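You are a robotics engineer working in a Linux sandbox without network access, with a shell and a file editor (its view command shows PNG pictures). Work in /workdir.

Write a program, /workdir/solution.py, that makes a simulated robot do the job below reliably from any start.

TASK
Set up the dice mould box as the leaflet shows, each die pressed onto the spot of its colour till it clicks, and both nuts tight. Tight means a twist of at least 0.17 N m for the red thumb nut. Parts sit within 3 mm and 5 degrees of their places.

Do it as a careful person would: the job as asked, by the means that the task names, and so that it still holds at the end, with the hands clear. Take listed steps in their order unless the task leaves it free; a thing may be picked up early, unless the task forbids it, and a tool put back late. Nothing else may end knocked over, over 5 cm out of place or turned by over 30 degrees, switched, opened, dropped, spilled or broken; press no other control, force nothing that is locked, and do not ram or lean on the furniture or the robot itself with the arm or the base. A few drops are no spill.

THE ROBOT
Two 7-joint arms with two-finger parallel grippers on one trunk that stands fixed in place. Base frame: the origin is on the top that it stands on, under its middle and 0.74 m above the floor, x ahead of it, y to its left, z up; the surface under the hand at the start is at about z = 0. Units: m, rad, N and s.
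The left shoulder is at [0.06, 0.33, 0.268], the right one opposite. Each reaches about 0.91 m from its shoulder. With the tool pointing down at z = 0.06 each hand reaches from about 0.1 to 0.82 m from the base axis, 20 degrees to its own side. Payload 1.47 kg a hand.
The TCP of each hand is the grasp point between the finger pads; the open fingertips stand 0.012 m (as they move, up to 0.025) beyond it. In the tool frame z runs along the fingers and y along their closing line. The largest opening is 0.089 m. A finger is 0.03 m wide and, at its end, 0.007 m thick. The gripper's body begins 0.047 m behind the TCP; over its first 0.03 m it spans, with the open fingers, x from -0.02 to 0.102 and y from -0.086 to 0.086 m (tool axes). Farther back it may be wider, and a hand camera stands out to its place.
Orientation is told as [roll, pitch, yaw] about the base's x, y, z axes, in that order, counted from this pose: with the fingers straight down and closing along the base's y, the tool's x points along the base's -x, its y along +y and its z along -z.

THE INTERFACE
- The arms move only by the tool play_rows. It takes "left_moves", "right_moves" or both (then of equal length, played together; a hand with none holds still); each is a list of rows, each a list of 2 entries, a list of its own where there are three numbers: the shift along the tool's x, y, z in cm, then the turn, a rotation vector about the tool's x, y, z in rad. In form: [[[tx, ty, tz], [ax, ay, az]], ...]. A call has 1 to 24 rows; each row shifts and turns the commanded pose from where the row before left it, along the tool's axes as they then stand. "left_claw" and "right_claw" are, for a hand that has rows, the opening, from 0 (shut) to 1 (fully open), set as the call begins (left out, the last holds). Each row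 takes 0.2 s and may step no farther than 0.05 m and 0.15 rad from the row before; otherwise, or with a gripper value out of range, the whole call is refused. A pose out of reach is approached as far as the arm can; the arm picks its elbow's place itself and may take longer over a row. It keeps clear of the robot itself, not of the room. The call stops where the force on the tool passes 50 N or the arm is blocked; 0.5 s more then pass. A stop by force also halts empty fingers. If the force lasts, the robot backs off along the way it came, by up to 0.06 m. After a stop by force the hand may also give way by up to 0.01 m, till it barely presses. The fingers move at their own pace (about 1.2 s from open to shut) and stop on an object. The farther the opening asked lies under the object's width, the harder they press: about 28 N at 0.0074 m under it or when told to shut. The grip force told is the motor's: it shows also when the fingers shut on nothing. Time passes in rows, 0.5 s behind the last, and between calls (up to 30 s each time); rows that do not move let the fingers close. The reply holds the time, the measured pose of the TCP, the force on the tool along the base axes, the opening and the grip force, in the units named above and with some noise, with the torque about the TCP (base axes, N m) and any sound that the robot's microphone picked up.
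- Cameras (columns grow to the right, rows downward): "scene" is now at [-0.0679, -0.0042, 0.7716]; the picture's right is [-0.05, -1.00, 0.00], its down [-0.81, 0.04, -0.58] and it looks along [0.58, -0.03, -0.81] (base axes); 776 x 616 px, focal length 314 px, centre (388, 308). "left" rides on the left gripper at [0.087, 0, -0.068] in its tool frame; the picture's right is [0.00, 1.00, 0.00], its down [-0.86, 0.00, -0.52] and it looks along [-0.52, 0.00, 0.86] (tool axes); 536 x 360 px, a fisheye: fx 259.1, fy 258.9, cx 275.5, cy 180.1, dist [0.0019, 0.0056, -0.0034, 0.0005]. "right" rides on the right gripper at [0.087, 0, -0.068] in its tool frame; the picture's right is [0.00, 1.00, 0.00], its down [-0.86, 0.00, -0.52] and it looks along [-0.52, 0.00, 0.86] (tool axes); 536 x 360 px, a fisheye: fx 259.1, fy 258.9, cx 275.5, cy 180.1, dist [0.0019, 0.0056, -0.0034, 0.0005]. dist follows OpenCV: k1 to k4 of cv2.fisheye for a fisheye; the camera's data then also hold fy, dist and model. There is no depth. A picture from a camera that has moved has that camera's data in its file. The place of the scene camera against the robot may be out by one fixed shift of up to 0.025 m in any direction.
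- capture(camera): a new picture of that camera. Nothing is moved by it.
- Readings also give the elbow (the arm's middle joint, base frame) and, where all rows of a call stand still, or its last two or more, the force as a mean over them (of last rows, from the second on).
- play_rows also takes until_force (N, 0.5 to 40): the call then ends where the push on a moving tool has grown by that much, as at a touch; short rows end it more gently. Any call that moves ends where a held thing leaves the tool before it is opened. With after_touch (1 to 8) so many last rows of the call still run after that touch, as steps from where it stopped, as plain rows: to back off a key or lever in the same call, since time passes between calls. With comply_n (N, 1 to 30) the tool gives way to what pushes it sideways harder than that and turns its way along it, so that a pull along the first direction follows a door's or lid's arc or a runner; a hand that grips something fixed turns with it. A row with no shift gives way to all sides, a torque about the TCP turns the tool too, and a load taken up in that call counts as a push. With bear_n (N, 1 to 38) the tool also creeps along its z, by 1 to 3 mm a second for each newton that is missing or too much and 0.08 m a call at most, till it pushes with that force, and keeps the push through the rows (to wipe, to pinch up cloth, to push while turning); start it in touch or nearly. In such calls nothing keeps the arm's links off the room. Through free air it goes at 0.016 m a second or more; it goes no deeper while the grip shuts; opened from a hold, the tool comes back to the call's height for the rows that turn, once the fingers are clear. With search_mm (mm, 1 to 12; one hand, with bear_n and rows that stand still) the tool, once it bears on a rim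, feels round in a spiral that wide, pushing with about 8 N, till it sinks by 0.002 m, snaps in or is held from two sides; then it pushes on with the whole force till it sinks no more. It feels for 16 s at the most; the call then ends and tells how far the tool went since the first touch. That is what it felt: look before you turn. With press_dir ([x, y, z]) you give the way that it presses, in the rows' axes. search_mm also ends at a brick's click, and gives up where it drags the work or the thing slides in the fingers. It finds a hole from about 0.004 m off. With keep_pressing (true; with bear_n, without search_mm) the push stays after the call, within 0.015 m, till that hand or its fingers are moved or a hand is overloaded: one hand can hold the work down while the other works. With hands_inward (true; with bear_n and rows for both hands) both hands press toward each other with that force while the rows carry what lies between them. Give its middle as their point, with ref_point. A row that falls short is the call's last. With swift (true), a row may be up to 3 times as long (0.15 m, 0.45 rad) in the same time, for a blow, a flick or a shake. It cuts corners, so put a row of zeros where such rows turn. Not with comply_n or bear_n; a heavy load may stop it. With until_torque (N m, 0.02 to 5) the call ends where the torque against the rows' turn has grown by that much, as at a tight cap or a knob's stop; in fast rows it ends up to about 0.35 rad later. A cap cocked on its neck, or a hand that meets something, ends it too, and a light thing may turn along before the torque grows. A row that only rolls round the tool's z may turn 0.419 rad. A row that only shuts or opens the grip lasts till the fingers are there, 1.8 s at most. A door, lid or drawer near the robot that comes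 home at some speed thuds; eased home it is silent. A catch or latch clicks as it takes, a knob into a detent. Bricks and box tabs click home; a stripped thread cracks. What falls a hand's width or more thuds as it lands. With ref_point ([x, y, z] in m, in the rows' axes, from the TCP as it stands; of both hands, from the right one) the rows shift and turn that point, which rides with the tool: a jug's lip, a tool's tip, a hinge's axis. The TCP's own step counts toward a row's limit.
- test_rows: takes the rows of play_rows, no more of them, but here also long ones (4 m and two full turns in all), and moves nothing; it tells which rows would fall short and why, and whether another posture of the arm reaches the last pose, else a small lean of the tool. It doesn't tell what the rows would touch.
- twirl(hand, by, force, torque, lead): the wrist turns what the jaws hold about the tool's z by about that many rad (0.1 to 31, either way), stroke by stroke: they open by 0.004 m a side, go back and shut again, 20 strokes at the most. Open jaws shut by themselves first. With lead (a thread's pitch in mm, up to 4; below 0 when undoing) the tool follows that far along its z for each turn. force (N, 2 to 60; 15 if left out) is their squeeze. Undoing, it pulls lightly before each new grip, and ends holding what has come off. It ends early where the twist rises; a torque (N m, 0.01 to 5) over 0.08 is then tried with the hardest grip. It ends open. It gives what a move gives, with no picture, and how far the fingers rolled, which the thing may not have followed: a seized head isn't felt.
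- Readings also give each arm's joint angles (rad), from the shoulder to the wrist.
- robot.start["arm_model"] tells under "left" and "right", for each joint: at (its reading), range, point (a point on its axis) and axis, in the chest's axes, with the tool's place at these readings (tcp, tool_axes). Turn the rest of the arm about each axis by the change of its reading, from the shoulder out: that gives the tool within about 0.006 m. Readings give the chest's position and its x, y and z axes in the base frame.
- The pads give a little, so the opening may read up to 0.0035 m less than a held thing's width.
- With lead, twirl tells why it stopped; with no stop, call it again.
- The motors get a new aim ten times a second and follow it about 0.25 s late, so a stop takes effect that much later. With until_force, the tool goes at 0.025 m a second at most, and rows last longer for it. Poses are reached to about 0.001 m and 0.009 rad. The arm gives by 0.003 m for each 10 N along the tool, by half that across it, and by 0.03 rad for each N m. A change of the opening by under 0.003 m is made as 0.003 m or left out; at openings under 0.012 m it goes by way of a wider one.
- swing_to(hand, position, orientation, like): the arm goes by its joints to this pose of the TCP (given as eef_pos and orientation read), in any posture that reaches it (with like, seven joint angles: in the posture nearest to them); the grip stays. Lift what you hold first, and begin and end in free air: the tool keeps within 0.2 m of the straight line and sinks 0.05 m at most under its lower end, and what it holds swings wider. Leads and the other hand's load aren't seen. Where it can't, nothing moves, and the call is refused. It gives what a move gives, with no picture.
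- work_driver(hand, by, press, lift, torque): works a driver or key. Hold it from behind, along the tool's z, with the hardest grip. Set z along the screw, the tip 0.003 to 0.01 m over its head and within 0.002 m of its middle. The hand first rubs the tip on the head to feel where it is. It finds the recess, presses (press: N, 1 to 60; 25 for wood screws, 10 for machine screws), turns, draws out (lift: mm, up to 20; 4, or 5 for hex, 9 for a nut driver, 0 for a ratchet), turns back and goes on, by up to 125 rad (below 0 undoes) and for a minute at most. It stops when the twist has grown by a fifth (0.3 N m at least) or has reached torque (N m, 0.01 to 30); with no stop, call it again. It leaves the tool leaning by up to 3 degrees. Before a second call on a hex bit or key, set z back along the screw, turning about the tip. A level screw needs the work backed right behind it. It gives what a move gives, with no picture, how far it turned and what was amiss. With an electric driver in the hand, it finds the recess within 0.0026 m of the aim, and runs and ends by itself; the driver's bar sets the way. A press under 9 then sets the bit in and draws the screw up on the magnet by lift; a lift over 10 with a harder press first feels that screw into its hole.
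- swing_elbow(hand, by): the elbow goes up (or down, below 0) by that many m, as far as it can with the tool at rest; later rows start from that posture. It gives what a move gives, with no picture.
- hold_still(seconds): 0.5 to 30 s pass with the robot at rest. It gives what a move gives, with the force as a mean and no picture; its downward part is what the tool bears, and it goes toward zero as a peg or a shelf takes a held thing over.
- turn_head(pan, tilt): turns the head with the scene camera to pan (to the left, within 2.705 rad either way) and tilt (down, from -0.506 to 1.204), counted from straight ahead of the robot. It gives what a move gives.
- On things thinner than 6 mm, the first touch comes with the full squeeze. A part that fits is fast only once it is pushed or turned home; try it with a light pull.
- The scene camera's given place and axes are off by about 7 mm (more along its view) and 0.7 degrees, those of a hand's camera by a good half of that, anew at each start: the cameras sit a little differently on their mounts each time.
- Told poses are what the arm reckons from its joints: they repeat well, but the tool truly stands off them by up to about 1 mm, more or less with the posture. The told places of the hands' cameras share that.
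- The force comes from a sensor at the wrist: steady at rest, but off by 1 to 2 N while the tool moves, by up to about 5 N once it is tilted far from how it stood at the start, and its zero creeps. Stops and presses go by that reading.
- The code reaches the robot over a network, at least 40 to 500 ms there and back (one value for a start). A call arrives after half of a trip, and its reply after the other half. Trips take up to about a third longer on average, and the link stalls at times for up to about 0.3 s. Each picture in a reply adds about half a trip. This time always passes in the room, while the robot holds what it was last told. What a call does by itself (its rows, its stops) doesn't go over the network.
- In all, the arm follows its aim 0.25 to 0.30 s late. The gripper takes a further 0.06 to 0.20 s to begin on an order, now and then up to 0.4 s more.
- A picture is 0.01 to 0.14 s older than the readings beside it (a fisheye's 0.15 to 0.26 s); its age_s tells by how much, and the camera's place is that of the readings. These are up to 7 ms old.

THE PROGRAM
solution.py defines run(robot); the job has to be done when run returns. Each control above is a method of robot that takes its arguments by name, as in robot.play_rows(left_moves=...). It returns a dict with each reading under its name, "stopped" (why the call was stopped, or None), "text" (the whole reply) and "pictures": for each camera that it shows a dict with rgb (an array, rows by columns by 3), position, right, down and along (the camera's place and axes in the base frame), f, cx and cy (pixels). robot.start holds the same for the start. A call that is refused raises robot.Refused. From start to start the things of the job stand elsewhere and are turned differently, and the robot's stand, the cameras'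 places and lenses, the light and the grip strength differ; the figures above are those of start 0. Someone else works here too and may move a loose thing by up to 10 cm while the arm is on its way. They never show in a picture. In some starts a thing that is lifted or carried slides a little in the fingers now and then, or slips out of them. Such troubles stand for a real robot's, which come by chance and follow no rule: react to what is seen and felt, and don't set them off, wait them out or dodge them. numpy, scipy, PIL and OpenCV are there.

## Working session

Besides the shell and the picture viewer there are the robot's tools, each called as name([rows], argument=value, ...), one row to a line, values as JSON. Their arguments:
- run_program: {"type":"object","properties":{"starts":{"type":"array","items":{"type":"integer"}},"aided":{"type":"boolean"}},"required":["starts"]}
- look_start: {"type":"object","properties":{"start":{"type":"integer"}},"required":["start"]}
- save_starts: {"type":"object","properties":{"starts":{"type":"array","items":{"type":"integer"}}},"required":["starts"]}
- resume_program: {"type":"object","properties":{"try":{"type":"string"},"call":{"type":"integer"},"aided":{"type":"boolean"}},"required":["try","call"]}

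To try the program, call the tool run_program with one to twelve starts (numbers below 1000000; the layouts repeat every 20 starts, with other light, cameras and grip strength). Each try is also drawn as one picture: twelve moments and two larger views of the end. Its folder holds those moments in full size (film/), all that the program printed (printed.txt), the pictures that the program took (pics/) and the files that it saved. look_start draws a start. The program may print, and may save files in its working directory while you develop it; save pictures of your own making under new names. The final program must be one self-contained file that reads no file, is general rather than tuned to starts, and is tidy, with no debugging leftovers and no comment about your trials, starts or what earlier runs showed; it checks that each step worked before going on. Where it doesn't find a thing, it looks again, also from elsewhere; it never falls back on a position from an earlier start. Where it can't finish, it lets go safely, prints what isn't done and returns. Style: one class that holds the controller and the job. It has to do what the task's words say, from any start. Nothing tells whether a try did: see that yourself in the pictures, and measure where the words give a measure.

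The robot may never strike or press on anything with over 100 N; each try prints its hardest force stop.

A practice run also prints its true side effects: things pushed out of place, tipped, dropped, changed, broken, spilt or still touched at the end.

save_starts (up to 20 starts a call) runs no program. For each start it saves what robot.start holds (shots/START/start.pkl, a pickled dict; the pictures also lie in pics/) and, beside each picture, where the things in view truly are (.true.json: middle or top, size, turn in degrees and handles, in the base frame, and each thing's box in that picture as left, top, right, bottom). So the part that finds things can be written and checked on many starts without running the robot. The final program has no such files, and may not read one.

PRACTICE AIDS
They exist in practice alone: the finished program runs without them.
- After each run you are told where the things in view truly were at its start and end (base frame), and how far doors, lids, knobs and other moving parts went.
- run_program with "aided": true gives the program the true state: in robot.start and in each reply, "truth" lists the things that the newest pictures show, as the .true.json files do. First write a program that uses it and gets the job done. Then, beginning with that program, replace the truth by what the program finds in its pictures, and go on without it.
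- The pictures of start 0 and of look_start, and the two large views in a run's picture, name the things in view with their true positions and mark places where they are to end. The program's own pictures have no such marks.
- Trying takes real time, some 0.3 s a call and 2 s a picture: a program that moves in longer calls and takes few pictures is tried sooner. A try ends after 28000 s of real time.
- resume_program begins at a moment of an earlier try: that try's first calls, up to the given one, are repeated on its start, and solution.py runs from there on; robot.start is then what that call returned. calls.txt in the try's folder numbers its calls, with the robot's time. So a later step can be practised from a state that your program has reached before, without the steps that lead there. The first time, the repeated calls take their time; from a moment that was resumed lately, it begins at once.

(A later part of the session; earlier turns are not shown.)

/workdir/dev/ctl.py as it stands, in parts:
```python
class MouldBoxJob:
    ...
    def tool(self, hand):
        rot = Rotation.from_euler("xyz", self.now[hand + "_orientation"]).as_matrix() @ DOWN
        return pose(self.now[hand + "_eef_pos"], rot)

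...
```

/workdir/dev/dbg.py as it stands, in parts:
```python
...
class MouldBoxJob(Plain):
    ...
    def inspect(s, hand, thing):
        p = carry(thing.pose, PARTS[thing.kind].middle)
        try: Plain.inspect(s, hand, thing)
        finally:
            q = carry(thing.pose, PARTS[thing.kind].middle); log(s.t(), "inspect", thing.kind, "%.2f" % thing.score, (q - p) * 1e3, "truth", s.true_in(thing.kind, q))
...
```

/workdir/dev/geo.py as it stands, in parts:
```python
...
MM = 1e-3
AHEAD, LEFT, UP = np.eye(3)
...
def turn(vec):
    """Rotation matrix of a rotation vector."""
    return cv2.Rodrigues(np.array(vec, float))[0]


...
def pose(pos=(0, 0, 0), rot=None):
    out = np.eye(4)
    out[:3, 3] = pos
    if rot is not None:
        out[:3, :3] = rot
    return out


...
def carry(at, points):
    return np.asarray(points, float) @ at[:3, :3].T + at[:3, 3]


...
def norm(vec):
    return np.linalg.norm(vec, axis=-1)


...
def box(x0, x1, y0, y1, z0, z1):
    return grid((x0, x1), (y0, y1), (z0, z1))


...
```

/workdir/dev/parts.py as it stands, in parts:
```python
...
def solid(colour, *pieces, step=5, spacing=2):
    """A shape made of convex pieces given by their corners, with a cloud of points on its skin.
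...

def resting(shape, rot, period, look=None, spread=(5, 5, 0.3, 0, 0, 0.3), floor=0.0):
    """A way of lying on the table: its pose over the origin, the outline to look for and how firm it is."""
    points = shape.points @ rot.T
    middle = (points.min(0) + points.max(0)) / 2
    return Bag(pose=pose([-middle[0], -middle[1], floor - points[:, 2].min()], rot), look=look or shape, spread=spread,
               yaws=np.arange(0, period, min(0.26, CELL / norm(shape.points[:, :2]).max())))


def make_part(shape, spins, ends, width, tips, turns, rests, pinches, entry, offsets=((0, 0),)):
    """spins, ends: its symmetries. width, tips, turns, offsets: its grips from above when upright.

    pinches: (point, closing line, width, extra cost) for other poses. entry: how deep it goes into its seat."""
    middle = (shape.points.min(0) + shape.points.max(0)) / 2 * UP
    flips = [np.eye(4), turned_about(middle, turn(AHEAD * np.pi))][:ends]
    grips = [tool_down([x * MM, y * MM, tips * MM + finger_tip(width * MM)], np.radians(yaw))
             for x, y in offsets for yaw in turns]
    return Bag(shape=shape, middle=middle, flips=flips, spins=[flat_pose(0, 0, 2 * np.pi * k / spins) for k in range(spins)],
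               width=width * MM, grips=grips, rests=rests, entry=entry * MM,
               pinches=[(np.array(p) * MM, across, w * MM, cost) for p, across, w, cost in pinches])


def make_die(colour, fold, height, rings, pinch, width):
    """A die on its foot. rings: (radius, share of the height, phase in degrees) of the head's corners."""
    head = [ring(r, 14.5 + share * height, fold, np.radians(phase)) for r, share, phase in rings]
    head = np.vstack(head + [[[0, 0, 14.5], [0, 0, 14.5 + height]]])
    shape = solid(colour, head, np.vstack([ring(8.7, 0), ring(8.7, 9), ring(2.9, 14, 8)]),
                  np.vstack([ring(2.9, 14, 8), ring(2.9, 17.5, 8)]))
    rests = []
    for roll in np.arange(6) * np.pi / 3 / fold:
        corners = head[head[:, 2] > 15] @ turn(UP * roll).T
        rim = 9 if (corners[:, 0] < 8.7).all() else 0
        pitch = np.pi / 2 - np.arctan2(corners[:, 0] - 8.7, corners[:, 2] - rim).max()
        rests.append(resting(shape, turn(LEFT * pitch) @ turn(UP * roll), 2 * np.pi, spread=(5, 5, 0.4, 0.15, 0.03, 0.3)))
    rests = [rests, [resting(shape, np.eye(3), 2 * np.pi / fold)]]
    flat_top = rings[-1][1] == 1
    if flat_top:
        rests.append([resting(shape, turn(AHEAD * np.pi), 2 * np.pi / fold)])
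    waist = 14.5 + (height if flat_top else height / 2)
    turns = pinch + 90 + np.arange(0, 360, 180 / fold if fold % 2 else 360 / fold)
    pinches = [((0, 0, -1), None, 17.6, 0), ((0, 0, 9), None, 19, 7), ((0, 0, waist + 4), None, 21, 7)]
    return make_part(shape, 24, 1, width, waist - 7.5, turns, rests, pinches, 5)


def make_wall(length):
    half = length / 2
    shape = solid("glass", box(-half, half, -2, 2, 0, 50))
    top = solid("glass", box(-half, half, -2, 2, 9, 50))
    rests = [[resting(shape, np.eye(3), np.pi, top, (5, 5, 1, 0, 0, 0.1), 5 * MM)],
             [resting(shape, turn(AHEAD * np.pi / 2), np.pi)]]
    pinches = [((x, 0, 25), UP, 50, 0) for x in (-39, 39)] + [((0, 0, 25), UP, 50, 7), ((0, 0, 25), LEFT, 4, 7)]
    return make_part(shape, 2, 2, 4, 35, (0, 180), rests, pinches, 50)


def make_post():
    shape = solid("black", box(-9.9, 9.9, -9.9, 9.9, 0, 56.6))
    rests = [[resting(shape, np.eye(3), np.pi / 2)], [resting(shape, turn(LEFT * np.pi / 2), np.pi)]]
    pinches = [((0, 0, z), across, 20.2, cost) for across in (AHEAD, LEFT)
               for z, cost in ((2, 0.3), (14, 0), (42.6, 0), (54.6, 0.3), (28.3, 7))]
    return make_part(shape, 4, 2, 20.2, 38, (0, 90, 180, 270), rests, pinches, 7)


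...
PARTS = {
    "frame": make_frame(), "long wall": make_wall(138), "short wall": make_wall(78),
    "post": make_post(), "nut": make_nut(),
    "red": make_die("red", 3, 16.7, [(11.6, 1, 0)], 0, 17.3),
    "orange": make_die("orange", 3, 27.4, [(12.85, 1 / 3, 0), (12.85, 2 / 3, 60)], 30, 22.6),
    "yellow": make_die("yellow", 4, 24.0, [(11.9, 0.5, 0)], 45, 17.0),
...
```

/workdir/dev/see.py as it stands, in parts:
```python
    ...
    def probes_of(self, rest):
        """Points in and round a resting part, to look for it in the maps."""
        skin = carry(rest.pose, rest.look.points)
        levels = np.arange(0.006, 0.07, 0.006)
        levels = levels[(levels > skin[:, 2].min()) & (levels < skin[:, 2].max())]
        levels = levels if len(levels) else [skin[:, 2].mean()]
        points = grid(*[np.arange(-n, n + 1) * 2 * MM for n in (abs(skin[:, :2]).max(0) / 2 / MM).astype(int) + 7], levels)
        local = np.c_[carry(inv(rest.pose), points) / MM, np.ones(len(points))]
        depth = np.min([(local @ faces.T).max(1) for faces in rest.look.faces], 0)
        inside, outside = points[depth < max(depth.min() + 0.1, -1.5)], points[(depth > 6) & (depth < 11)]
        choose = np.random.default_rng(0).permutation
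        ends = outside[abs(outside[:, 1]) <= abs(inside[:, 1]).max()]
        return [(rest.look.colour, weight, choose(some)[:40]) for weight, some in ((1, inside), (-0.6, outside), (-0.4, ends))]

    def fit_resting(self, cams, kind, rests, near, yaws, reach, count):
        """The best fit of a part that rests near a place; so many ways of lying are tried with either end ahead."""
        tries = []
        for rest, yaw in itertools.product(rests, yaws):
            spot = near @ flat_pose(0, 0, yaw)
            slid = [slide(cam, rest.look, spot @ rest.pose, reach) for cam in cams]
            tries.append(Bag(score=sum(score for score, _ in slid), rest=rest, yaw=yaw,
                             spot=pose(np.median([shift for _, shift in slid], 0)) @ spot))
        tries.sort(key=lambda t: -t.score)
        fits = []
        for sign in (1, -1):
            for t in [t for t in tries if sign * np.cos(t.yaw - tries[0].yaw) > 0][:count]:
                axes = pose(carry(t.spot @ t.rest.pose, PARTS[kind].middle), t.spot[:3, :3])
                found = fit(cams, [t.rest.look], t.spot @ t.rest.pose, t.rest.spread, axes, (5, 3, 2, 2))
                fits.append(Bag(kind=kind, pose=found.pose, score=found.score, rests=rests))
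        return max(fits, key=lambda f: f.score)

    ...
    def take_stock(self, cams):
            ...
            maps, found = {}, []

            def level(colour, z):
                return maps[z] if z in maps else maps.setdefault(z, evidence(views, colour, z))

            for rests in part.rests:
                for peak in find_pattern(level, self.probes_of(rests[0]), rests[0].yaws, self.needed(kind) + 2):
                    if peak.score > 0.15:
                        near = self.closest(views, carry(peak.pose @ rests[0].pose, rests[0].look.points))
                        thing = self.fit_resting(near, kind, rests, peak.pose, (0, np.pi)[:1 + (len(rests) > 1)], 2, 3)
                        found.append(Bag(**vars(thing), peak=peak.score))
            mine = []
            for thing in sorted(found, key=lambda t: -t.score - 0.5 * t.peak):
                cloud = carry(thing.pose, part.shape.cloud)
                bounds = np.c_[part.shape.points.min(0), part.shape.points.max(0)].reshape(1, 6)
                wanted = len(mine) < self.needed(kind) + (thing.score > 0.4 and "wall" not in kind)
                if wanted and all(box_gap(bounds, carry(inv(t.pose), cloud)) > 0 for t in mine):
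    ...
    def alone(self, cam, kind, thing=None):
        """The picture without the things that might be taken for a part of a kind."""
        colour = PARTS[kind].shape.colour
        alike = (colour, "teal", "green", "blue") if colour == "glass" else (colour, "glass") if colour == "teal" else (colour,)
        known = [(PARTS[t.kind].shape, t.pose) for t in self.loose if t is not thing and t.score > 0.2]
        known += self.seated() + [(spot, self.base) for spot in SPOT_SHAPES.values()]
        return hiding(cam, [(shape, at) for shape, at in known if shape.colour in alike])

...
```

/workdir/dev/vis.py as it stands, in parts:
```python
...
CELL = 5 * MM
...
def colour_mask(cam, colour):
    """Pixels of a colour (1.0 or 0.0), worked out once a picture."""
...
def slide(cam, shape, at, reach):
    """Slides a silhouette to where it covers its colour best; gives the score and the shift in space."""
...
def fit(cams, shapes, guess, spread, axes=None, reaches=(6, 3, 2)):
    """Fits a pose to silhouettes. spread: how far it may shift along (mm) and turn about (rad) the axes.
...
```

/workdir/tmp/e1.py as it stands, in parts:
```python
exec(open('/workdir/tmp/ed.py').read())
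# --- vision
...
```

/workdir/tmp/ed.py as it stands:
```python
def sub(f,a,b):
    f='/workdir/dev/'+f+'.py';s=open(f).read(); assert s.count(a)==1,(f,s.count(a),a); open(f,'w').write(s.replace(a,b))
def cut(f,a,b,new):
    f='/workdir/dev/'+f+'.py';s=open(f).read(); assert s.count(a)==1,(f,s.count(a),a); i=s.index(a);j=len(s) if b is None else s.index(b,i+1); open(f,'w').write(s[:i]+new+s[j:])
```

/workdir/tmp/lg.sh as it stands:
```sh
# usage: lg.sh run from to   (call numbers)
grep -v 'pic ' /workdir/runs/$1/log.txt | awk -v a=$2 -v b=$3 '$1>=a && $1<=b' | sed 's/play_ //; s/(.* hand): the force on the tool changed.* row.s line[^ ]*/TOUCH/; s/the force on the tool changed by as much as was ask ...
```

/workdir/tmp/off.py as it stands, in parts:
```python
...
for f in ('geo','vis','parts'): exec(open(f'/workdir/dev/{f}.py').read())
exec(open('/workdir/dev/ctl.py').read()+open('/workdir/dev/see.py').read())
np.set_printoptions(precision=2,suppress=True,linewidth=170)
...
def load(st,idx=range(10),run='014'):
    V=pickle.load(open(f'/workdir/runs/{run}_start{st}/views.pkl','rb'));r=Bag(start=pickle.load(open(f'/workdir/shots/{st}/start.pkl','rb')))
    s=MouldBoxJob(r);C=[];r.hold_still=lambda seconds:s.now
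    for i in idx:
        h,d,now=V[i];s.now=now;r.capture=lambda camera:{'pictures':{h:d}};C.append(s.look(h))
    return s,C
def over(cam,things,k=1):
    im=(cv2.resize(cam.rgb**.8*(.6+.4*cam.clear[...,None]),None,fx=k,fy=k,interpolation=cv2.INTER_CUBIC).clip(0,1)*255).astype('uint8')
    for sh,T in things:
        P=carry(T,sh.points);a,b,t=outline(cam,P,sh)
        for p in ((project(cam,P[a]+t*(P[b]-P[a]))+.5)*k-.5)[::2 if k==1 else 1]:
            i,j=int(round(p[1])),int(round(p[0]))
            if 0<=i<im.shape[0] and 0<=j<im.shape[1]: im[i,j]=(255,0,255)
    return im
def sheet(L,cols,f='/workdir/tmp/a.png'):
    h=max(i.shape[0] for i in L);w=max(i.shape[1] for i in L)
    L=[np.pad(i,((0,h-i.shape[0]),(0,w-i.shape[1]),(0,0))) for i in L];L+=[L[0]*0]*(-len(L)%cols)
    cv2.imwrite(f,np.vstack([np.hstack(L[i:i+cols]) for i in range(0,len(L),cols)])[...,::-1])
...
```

View /workdir/tmp/a.png

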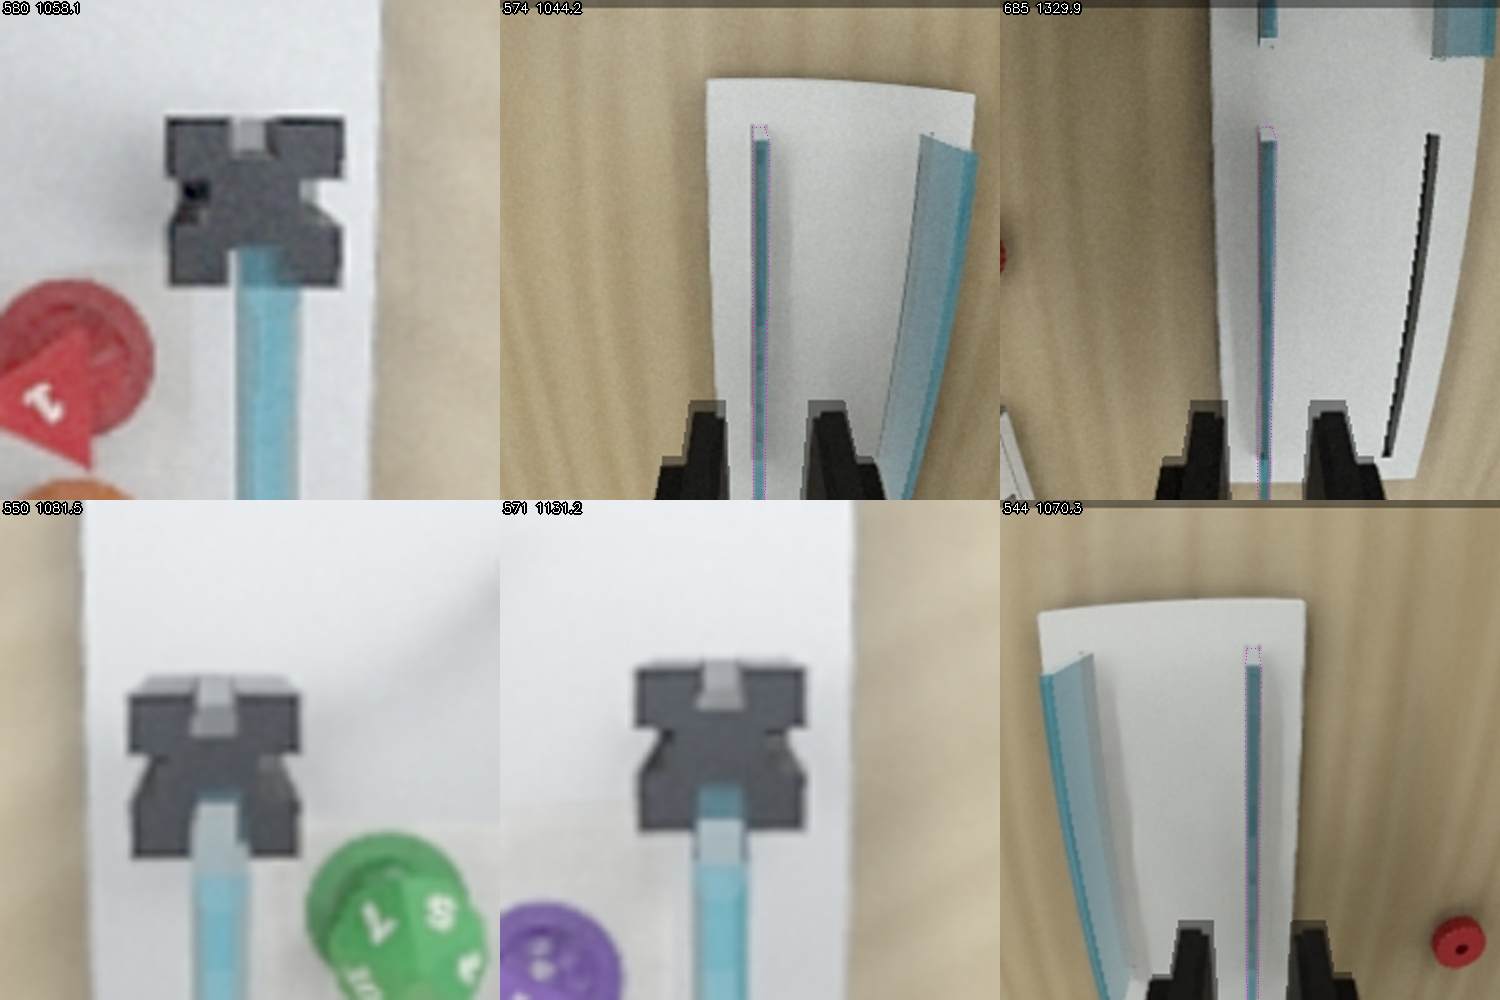

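```bash
cd /workdir; export OMP_NUM_THREADS=1 OPENBLAS_NUM_THREADS=1; sh tmp/lg.sh 018_start11 550 583 150 | grep -v claw; python - <<'E'
exec(open('/workdir/tmp/ed.py').read())
cut('parts','def make_wall(length):','def make_post','''def make_wall(length):
    half = length / 2

    def tinted(low):
        """The faces of an upright wall that show its colour; its ends are all but clear."""
        return solid("glass", box(-half, half, -2, 2, 49.9, 50), *[box(-half, half, y, 1.01 * y, low, 50) for y in (-2, 2)])

    shape = solid("glass", box(-half, half, -2, 2, 0, 50))
    rests = [[resting(shape, np.eye(3), np.pi, tinted(9), (5, 5, 0.3, 0, 0, 0.1), 5 * MM)],
             [resting(shape, turn(AHEAD * np.pi / 2), np.pi)]]
    pinches = [((x, 0, 25), UP, 50, 0) for x in (-39, 39)] + [((0, 0, 25), UP, 50, 7), ((0, 0, 25), LEFT, 4, 7)]
    return Bag(**{**vars(make_part(shape, 2, 2, 4, 35, (0, 180), rests, pinches, 50)), "look": tinted(0)})


''')
sub('parts','return Bag(shape=shape, middle=middle,','return Bag(shape=shape, look=shape, middle=middle,')
E
cat > tmp/y3.py <<'E'
exec(open('/workdir/tmp/ld.py').read())
L=[]
for run in ('018_start0','018_start11'):
    r=Run(run)
    for n,l in [(n,l) for n,l in r.pics('inspect') if 'wall' in l]:
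        j=r.restore(n); h=r.arm(n)
        t=min([t for t in j.loose if 'wall' in t.kind],key=lambda t:norm(t.pose[:2,3]-j.tool(h)[:2,3]))
        p0=carry(t.pose,PARTS[t.kind].middle)
        try: j.inspect(h,t)
        except RuntimeError as e: print(e)
        p=carry(t.pose,PARTS[t.kind].middle); T=min([np.array(x['centre']) for x in r.true(n,'wall')],key=lambda c:norm(c-p))
        print(l[:60],'| now %.2f'%t.score,(p-p0)*1e3,'truth',(T-p)*1e3)
    for n,l in [(n,l) for n,l in r.pics('load') if 'wall' in l]:
        j=r.restore(n); c=r.cam(n); ld=j.arms[c.hand].load
        f=fit([j.alone(c,ld.kind)],[PARTS[ld.kind].look],c.tool@ld.hold,(3,0.2,0.05,0.003,0.003,0.005),c.tool@pose(UP*0.017),(14,9,5,3,2))
        p=carry(f.pose,PARTS[ld.kind].middle); T=min([np.array(x['centre']) for x in r.true(n,'wall')],key=lambda c:norm(c-p))
        print(l[:50],'| now %.2f'%f.score,f.x*1e3,'truth',(T-p)*1e3)
E
python tmp/y3.py;  python - <<'E'
import json,glob,numpy as np
for s in range(20):
    T=[]
    for f in glob.glob(f'/workdir/shots/{s}/**/*.true.json',recursive=True):
        d=json.load(open(f)); d=d if isinstance(d,list) else d.get('things',d)
        T+=d
    if s==0: print(T[0])
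    c=lambda t:np.array(t.get('centre',t.get('top',[0,0,0])))
    g=lambda w:sorted({(tuple(c(t)[:2].round(2).tolist()),round(t.get('turn_deg',t.get('turn',t.get('yaw_deg',0))) or 0)) for t in T if w in t['name']})
    print(s,'base',g('base'),'short',g('short'),'long',g('long'),'y %.2f %.2f'%(min(c(t)[1] for t in T),max(c(t)[1] for t in T)))
E
```

```text
 550 1081.5 base True 0.96 [ 0.1 0.4 -0. ] -0.4
 550 1081.5 load long wall 1 0.66 seen 0.40 [ 1.8 0.3 -0. 7.1 52.6 -0.6] truth [ 2.9 -1.7 0.3]
 550 1081.5 lower_in left 0.05
 551 1083.8 . l 5 force=5 [573.8 -96.1 128.1] F [ 1.1 -0.5 -0.2] w4.1 
 552 1084.8 . l 1 [572.8 -95.7 129.6] F [ 1.1 -0.4 -0.1] w4.1 
 553 1087.4 . l 9 force=4 [573.3 -95.8 116.4] F [ 0.8 -0.7 -0.1] w4.1 
 554 1092.0 . l 19 force=5 [572.4 -95.8 77.6] F [0.6 0.1 1.1] w4.1 row 19 (left hand): TOUCH
 555 1103.3 . l 2 ear_n=8 ch_mm=3 [566.6 -91.6 74.5] F [ 0.5 -0.5 7.4] w4.1 row 2 (left hand): SANK; the commanded pose is now th 
 556 1104.7 . l 2 force=5 [566.9 -91.8 74.2] F [0.5 0. 4.6] w4.1 
 556 1104.7 lower_in -> True
 558 1107.8 . l 3 [566.2 -90.6 106.4] F [ 0.5 -0.5 0. ] w11.8 
 558 1107.8 feel_top left 0.0
 561 1113.7 . l 12 force=3 [571.2 -96.7 87.5] F [ 0.8 -0.4 1.4] w0.0 row 12 (left hand): TOUCH
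 561 1113.7 feel_top -> -0.0019000000000000128
 562 1114.9 . l 2 [570.8 -95.8 117.3] F [ 0.8 -0.3 0.2] w0.0 
 562 1114.9 fill long wall
 562 1114.9 choose long wall left True 0.8 [508.4 151.3 64.5] open 20
 565 1118.8 inspect long wall 0.95 [-0.5 4.5 1.3] truth [ 0.1 -5.8 -0.4]
 565 1118.8 choose long wall left True 0.3 [507.9 155.8 65.8] open 20
 567 1123.8 . l 13 force=5 [507.5 156.7 66.4] F [ 0.8 -0.7 0.4] w20.0 
 568 1125.4 put_in left long wall
 569 1130.0 . l 16 [ 520.2 -168.2 142.6] F [ 0.9 -0.8 -0.1] w4.1 
 571 1131.2 base True 0.95 [ 0.3 -0.1 -0. ] 0.4
 571 1131.2 load long wall 1 0.75 seen 0.42 [ 2.6 -0.1 -0. -1.3 80.4 4.9] truth [ 0.5 -0.9 -1. ]
 571 1131.2 lower_in left 0.05
 572 1133.5 . l 5 force=5 [ 519.4 -168.1 128.9] F [ 0.9 -0.5 -0.1] w4.1 
 573 1134.5 . l 1 [ 519.5 -168. 129.9] F [ 1. -0.5 0. ] w4.1 
 574 1135.5 . l 1 [ 519.5 -168.9 130. ] F [ 1. -0.5 0. ] w4.1 
 575 1138.1 . l 9 force=4 [ 519.7 -168.6 117.2] F [ 1.1 -0.6 0. ] w4.1 
 576 1142.7 . l 19 force=5 [ 520.1 -169.7 80.1] F [ 1.8 -0.3 1.4] w4.1 row 19 (left hand): TOUCH
 577 1160.1 . l 2 ear_n=8 ch_mm=3 [ 518.7 -165.5 74.5] F [-0.5 0. 8. ] w4.1 
 578 1161.6 . l 1 force=5 [ 518.2 -166.2 74.6] F [ 0.7 -0.4 0.9] w4.1 row 1 (left hand): TOUCH
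 578 1161.6 lower_in -> True
 580 1164.4 . l 3 [ 518.9 -165.6 110.1] F [ 0.8 -0.6 0.2] w11.8 
 580 1164.4 feel_top left 0.0
 583 1170.3 . l 12 force=3 [ 524.2 -170.6 87.6] F [ 0.9 -0.4 1.2] w0.0 row 12 (left hand): TOUCH
 583 1170.3 feel_top -> -0.00180000000000001
574 1044.2   inspect long wall 0.80 [0.3 3.7 2. ] truth [ 0. | now 0.74 [ 0.2 -0.8  1. ] truth [ 0.5  0.2 -0.3]
685 1329.9   inspect long wall 0.82 [-0.  -4.1  1.1] truth [ | now 0.80 [0.  0.7 0.8] truth [ 0.9 -1.4 -0.1]
the long wall part is not where it was
751 1473.2   inspect long wall 0.35 [ 0.3 -7.6  2.4] truth [ | now 0.33 [  0.2 -11.6   2.2] truth [ 1.7 29.2 -0. ]
580 1058.1     load long wall 1 0.77 seen 0.40 [   | now 0.74 [ 3.4 -0.3 -0.  -4.9  0.5 -3.4] truth [ 1.  -0.6 -7.8]
592 1101.0     load long wall 1 0.79 seen 0.41 [ 0 | now 0.76 [ 4.   0.  -0.  -7.7  0.8  5.3] truth [ 3.3  0.8 -5.1]
603 1167.9     load long wall 1 0.85 seen 0.41 [ - | now 0.82 [ 4.2 -0.2  0.  -2.3  0.1 -6.8] truth [ 0.5 -0.9 -4.7]
691 1341.9     load long wall 1 0.87 seen 0.42 [ 2 | now 0.77 [ 3.5 -0.2  0.  -1.1 -0.4  1.6] truth [-0.1 -0.7 -0.3]
701 1379.3     load long wall 1 0.91 seen 0.42 [   | now 0.75 [ 1.  -0.2 -0.   9.4 -0.1  0.8] truth [-0.4 -0.9 -0.2]
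757 1486.2     load long wall 1 0.55 seen 0.24 [-2 | now 0.42 [-4.2  0.1 -0.   2.3 -0.1 -3.8] truth [25.7 14.8 -0.4]
761 1490.7     load long wall 1 0.57 seen 0.26 [ 0 | now 0.51 [ 0.3 -0.1 -0.   5.4  0.6  1.5] truth [23.7 12.5 -6. ]
765 1495.0     load long wall 1 0.56 seen 0.26 [ 0 | now 0.46 [-0.  -0.  -0.   4.4  0.3  1.5] truth [23.3 11.6 -7. ]
544 1070.3   inspect long wall 0.96 [0.1 5.1 2.2] truth [ 0. | now 0.92 [ 0.1 -1.4  2.3] truth [0.2 0.2 0.1]
565 1118.8   inspect long wall 0.95 [-0.5  4.5  1.3] truth [ | now 0.91 [-0.5 -1.7  0.9] truth [ 0.1  0.4 -0.1]
587 1176.6   inspect short wall 0.86 [-0.6 -1.3  1.3] truth  | now 0.80 [-0.7 -8.4  1.3] truth [ 0.4  7.6 -0. ]
550 1081.5     load long wall 1 0.66 seen 0.40 [ 1 | now 0.64 [ 5.7  0.3 -0.   3.2  0.6 -1.1] truth [0.6 0.  0.4]
571 1131.2     load long wall 1 0.75 seen 0.42 [ 2 | now 0.67 [ 5.3 -0.2 -0.  -0.   1.   6.1] truth [-0.5 -0.2 -0.8]
{'name': 'mould base', 'centre': [0.526, 0.01, 0.044], 'size': [0.24, 0.13, 0.088], 'yaw': -150.0, 'tilt': 0, 'foot_top_z': [0.0, 0.088], 'box': [339, 262, 413, 338]}
0 base [((0.53, 0.01), 0)] short [((0.44, 0.41), 0), ((0.49, 0.41), 0)] long [((0.43, 0.28), 0), ((0.49, 0.27), 0)] y -0.37 0.41
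1 base [((0.46, -0.0), 0)] short [((0.42, 0.4), 0), ((0.48, 0.4), 0)] long [((0.42, 0.26), 0), ((0.47, 0.26), 0)] y -0.51 0.40
2 base [((0.5, -0.06), 0)] short [((0.45, 0.33), 0), ((0.5, 0.33), 0)] long [((0.44, 0.19), 0), ((0.5, 0.19), 0)] y -0.53 0.33
3 base [((0.49, -0.08), 0)] short [((0.46, 0.29), 0), ((0.52, 0.28), 0)] long [((0.46, 0.15), 0), ((0.52, 0.15), 0)] y -0.51 0.29
4 base [((0.44, -0.1), 0)] short [((0.56, 0.3), 0), ((0.62, 0.3), 0)] long [((0.57, 0.16), 0), ((0.63, 0.17), 0)] y -0.53 0.30
5 base [((0.53, -0.03), 0)] short [((0.52, 0.33), 0), ((0.57, 0.33), 0)] long [((0.52, 0.19), 0), ((0.57, 0.19), 0)] y -0.44 0.35
6 base [((0.5, -0.04), 0)] short [((0.47, 0.36), 0), ((0.52, 0.35), 0)] long [((0.46, 0.22), 0), ((0.52, 0.22), 0)] y -0.52 0.36
7 base [((0.48, 0.0), 0)] short [((0.46, 0.38), 0), ((0.52, 0.38), 0)] long [((0.47, 0.24), 0), ((0.53, 0.25), 0)] y -0.39 0.40
8 base [((0.44, 0.02), 0)] short [((0.41, 0.45), 0), ((0.46, 0.47), 0)] long [((0.45, 0.32), 0), ((0.5, 0.34), 0)] y -0.39 0.56
9 base [((0.57, -0.03), 0)] short [((0.48, 0.38), 0), ((0.54, 0.37), 0)] long [((0.47, 0.24), 0), ((0.53, 0.24), 0)] y -0.53 0.38
10 base [((0.51, -0.02), 0)] short [((0.45, 0.38), 0), ((0.51, 0.38), 0)] long [((0.45, 0.25), 0), ((0.51, 0.25), 0)] y -0.43 0.48
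11 base [((0.55, -0.13), 0)] short [((0.45, 0.28), 0), ((0.51, 0.28), 0)] long [((0.45, 0.15), 0), ((0.51, 0.15), 0)] y -0.56 0.37
12 base [((0.44, 0.06), 0)] short [((0.43, 0.37), 0), ((0.48, 0.38), 0)] long [((0.45, 0.24), 0), ((0.51, 0.25), 0)] y -0.40 0.38
13 base [((0.54, 0.07), 0)] short [((0.38, 0.51), 0), ((0.43, 0.51), 0)] long [((0.38, 0.38), 0), ((0.44, 0.38), 0)] y -0.33 0.58
14 base [((0.5, 0.09), 0)] short [((0.45, 0.48), 0), ((0.51, 0.48), 0)] long [((0.45, 0.35), 0), ((0.51, 0.35), 0)] y -0.37 0.48
15 base [((0.5, 0.0), 0)] short [((0.44, 0.4), 0), ((0.5, 0.4), 0)] long [((0.44, 0.27), 0), ((0.5, 0.27), 0)] y -0.39 0.40
16 base [((0.53, -0.04), 0)] short [((0.45, 0.34), 0), ((0.51, 0.34), 0)] long [((0.45, 0.2), 0), ((0.51, 0.2), 0)] y -0.49 0.34
17 base [((0.5, 0.0), 0)] short [((0.48, 0.39), 0), ((0.54, 0.39), 0)] long [((0.5, 0.25), 0), ((0.56, 0.26), 0)] y -0.46 0.39
18 base [((0.48, 0.2), 0)] short [((0.71, 0.53), 0), ((0.74, 0.49), 0)] long [((0.6, 0.45), 0), ((0.64, 0.4), 0)] y -0.23 0.60
19 base [((0.53, -0.14), 0)] short [((0.43, 0.28), 0), ((0.48, 0.26), 0)] long [((0.38, 0.15), 0), ((0.43, 0.13), 0)] y -0.39 0.42
```

```bash
cd /workdir; export OMP_NUM_THREADS=1 OPENBLAS_NUM_THREADS=1; cat > tmp/y2.py <<'E'
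exec(open('/workdir/tmp/ld.py').read())
L=[]
for run,k in (('018_start11',-1),('018_start0',-1),('018_start0',1)):
    r=Run(run)
    n,l=[(n,l) for n,l in r.pics('inspect') if 'wall' in l][k]
    j=r.restore(n); c=r.cam(n)
    t=min([t for t in j.loose if 'wall' in t.kind],key=lambda t:norm(t.pose[:2,3]-c.tool[:2,3]))
    c2=j.alone(c,t.kind,t)
    L.append(label(over(c2,[],3)[100:900,650:1000].copy(),l[:12]))
    m=cv2.resize(colour_mask(c,'glass'),None,fx=3,fy=3,interpolation=0)[100:900,650:1000]
    L.append(np.dstack([(m*255).astype('uint8')]*3))
sheet(L,6)
E
python tmp/y2.py
```

```text
(no output)
```

View /workdir/tmp/a.png

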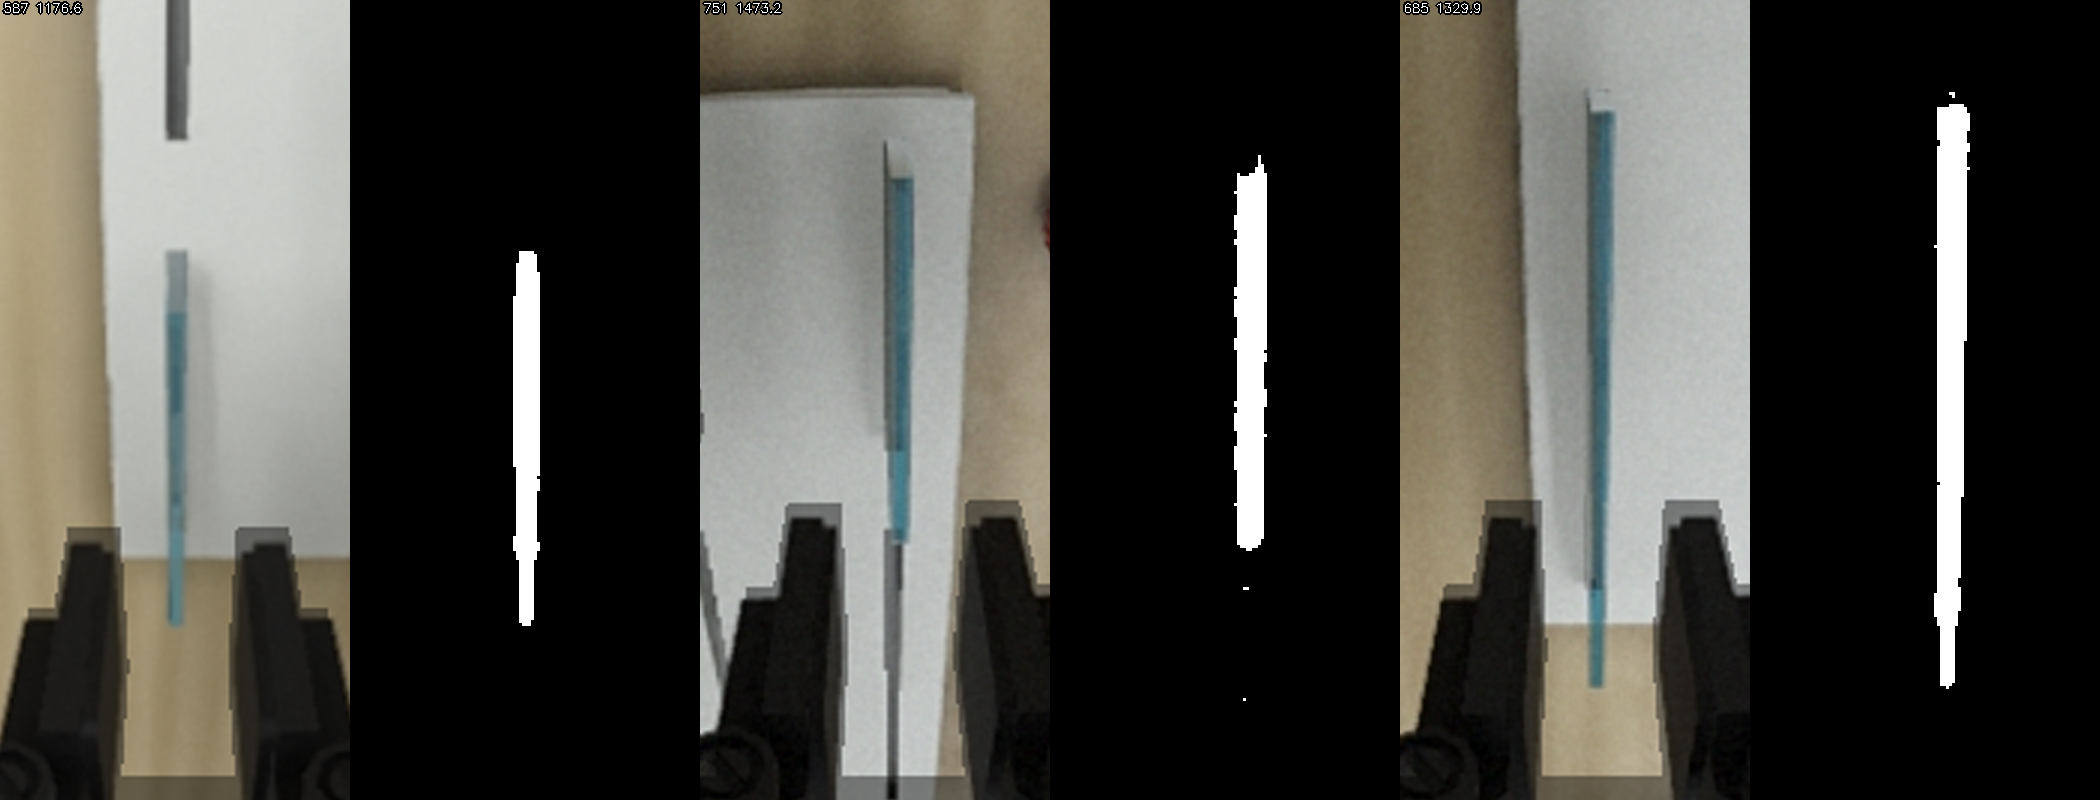

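```bash
cd /workdir; export OMP_NUM_THREADS=1 OPENBLAS_NUM_THREADS=1; python - <<'E'
exec(open('/workdir/tmp/ed.py').read())
cut('parts','def make_wall(length):','def make_post','''def make_wall(length):
    half = length / 2
    shape, over_rack = (solid("glass", box(-half, half, -2, 2, low, 50)) for low in (0, 9))
    top = solid("teal", box(-half, half, -2, 2, 49.9, 50), spacing=1)
    rests = [[resting(shape, np.eye(3), np.pi, (5, 5, 0.3, 0, 0, 0.1), 5 * MM, over_rack, top)],
             [resting(shape, turn(AHEAD * np.pi / 2), np.pi)]]
    pinches = [((x, 0, 25), UP, 50, 0) for x in (-39, 39)] + [((0, 0, 25), UP, 50, 7), ((0, 0, 25), LEFT, 4, 7)]
    return make_part(shape, 2, 2, 4, 35, (0, 180), rests, pinches, 50, look=top)


''')
sub('parts','return Bag(shape=shape, look=shape, middle=middle,','return Bag(shape=shape, look=look or shape, middle=middle,')
sub('parts','entry, offsets=((0, 0),)):','entry, offsets=((0, 0),), look=None):')
sub('parts','entry: how deep it goes into its seat."""','entry: how deep it goes into its seat.\n    look: what the camera of the hand that grips it sees of it."""')
cut('parts','def resting(','def make_part','''def resting(shape, rot, period, spread=(5, 5, 0.3, 0, 0, 0.3), floor=0.0, far=None, near=None):
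    """A way of lying on the table: its pose over the origin, how firm it is, and its outline from far and near."""
    points = shape.points @ rot.T
    middle = (points.min(0) + points.max(0)) / 2
    return Bag(pose=pose([-middle[0], -middle[1], floor - points[:, 2].min()], rot), spread=spread,
               far=far or shape, near=near or shape,
               yaws=np.arange(0, period, min(0.26, CELL / norm(shape.points[:, :2]).max())))


''')
sub('parts','2 * np.pi, spread=(5, 5, 0.4','2 * np.pi, (5, 5, 0.4')
s=open('/workdir/dev/see.py').read()
s=s.replace('rest.look.points)\n        levels','rest.far.points)\n        levels').replace('rest.look.faces','rest.far.faces').replace('rest.look.colour','rest.far.colour').replace('rests[0].look.points','rests[0].far.points')
open('/workdir/dev/see.py','w').write(s)
sub('see','slide(cam, rest.look, spot @ rest.pose, reach)','slide(cam, look(rest), spot @ rest.pose, reach)')
sub('see','fit(cams, [t.rest.look], t.spot','fit(cams, [look(t.rest)], t.spot')
sub('see','''either end ahead."""
        tries = []''','''either end ahead."""
        def look(rest):
            return rest.near if len(cams) == 1 else rest.far

        tries = []''')
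E
grep -n "rest.look\|\.look\b" dev/*.py | head; python tmp/y3.py
```

```text
dev/dbg.py:29:        try: cam = Plain.look(s, hand)
dev/job.py:180:        cams = [self.look(giver)]
dev/job.py:184:        self.refit_load(giver, cams + [self.look(taker)])
dev/job.py:278:            cam = self.look(hand)
dev/job.py:293:            found = fit([self.look(hand)], [part.shape], self.base @ goal, (2, 2, 2, 0.03, 0.03, 0.03))
dev/job.py:329:        found = fit([self.look(hand)], [part.shape], self.base @ seat.filled, (2, 2, 0.3, 0, 0, 0))
dev/see.py:37:        return self.look(hand)
dev/see.py:237:        cam = self.alone(self.look(hand), thing.kind, thing)
574 1044.2   inspect long wall 0.80 [0.3 3.7 2. ] truth [ 0. | now 0.55 [ 0.1 -0.5  0.5] truth [ 0.6 -0.1  0.3]
685 1329.9   inspect long wall 0.82 [-0.  -4.1  1.1] truth [ | now 0.69 [-0.   0.2  0.5] truth [ 0.9 -0.9  0.2]
the long wall part is not where it was
751 1473.2   inspect long wall 0.35 [ 0.3 -7.6  2.4] truth [ | now 0.33 [ 0.1 -8.5  2.1] truth [ 1.8 26.2  0.1]
580 1058.1     load long wall 1 0.77 seen 0.40 [   | now 0.69 [-0.7 -0.3  0.  -0.5 -1.1 -5.2] truth [ 4.6  1.4 -7.8]
592 1101.0     load long wall 1 0.79 seen 0.41 [ 0 | now 0.73 [ 1.4  0.1  0.   0.1 -0.3  2.2] truth [ 5.7  2.  -4.9]
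603 1167.9     load long wall 1 0.85 seen 0.41 [ - | now 0.65 [ 2.4 -0.2  0.  -0.1 -1.8 -6.9] truth [ 2.  -0.1 -4.6]
691 1341.9     load long wall 1 0.87 seen 0.42 [ 2 | now 0.79 [ 3.7 -0.3 -0.  -0.5  0.9 -0.3] truth [-0.2 -1.1 -0.3]
701 1379.3     load long wall 1 0.91 seen 0.42 [   | now 0.54 [ 1.7 -0.3 -0.  -0.6  0.9 -6.2] truth [-1.1 -1.2 -0.2]
757 1486.2     load long wall 1 0.55 seen 0.24 [-2 | now 0.28 [-1.3 -0.2  0.  -0.2  0.  -2.4] truth [23.3 13.2 -0.4]
761 1490.7     load long wall 1 0.57 seen 0.26 [ 0 | now 0.27 [ 0.7 -0.2 -0.  -0.4  0.3  0.7] truth [23.4 12.4 -6. ]
765 1495.0     load long wall 1 0.56 seen 0.26 [ 0 | now 0.25 [ 0.8 -0.1  0.  -0.3  0.1  1.8] truth [22.6 11.2 -6.9]
544 1070.3   inspect long wall 0.96 [0.1 5.1 2.2] truth [ 0. | now 0.58 [ 0.3 -1.1  2.1] truth [-0.  -0.1  0.2]
565 1118.8   inspect long wall 0.95 [-0.5  4.5  1.3] truth [ | now 0.65 [-0.1  7.6  0.7] truth [-0.3 -8.9  0.2]
587 1176.6   inspect short wall 0.86 [-0.6 -1.3  1.3] truth  | now 0.47 [-1.  -4.4  1.2] truth [0.6 3.6 0.1]
550 1081.5     load long wall 1 0.66 seen 0.40 [ 1 | now 0.30 [ 0.  -0.2  0.  -0.3 -0.5  0.1] truth [ 5.  -3.6  0.4]
571 1131.2     load long wall 1 0.75 seen 0.42 [ 2 | now 0.36 [-0.1  0.2  0.   0.3 -1.2  0.7] truth [ 4.2 -3.1 -0.8]
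```

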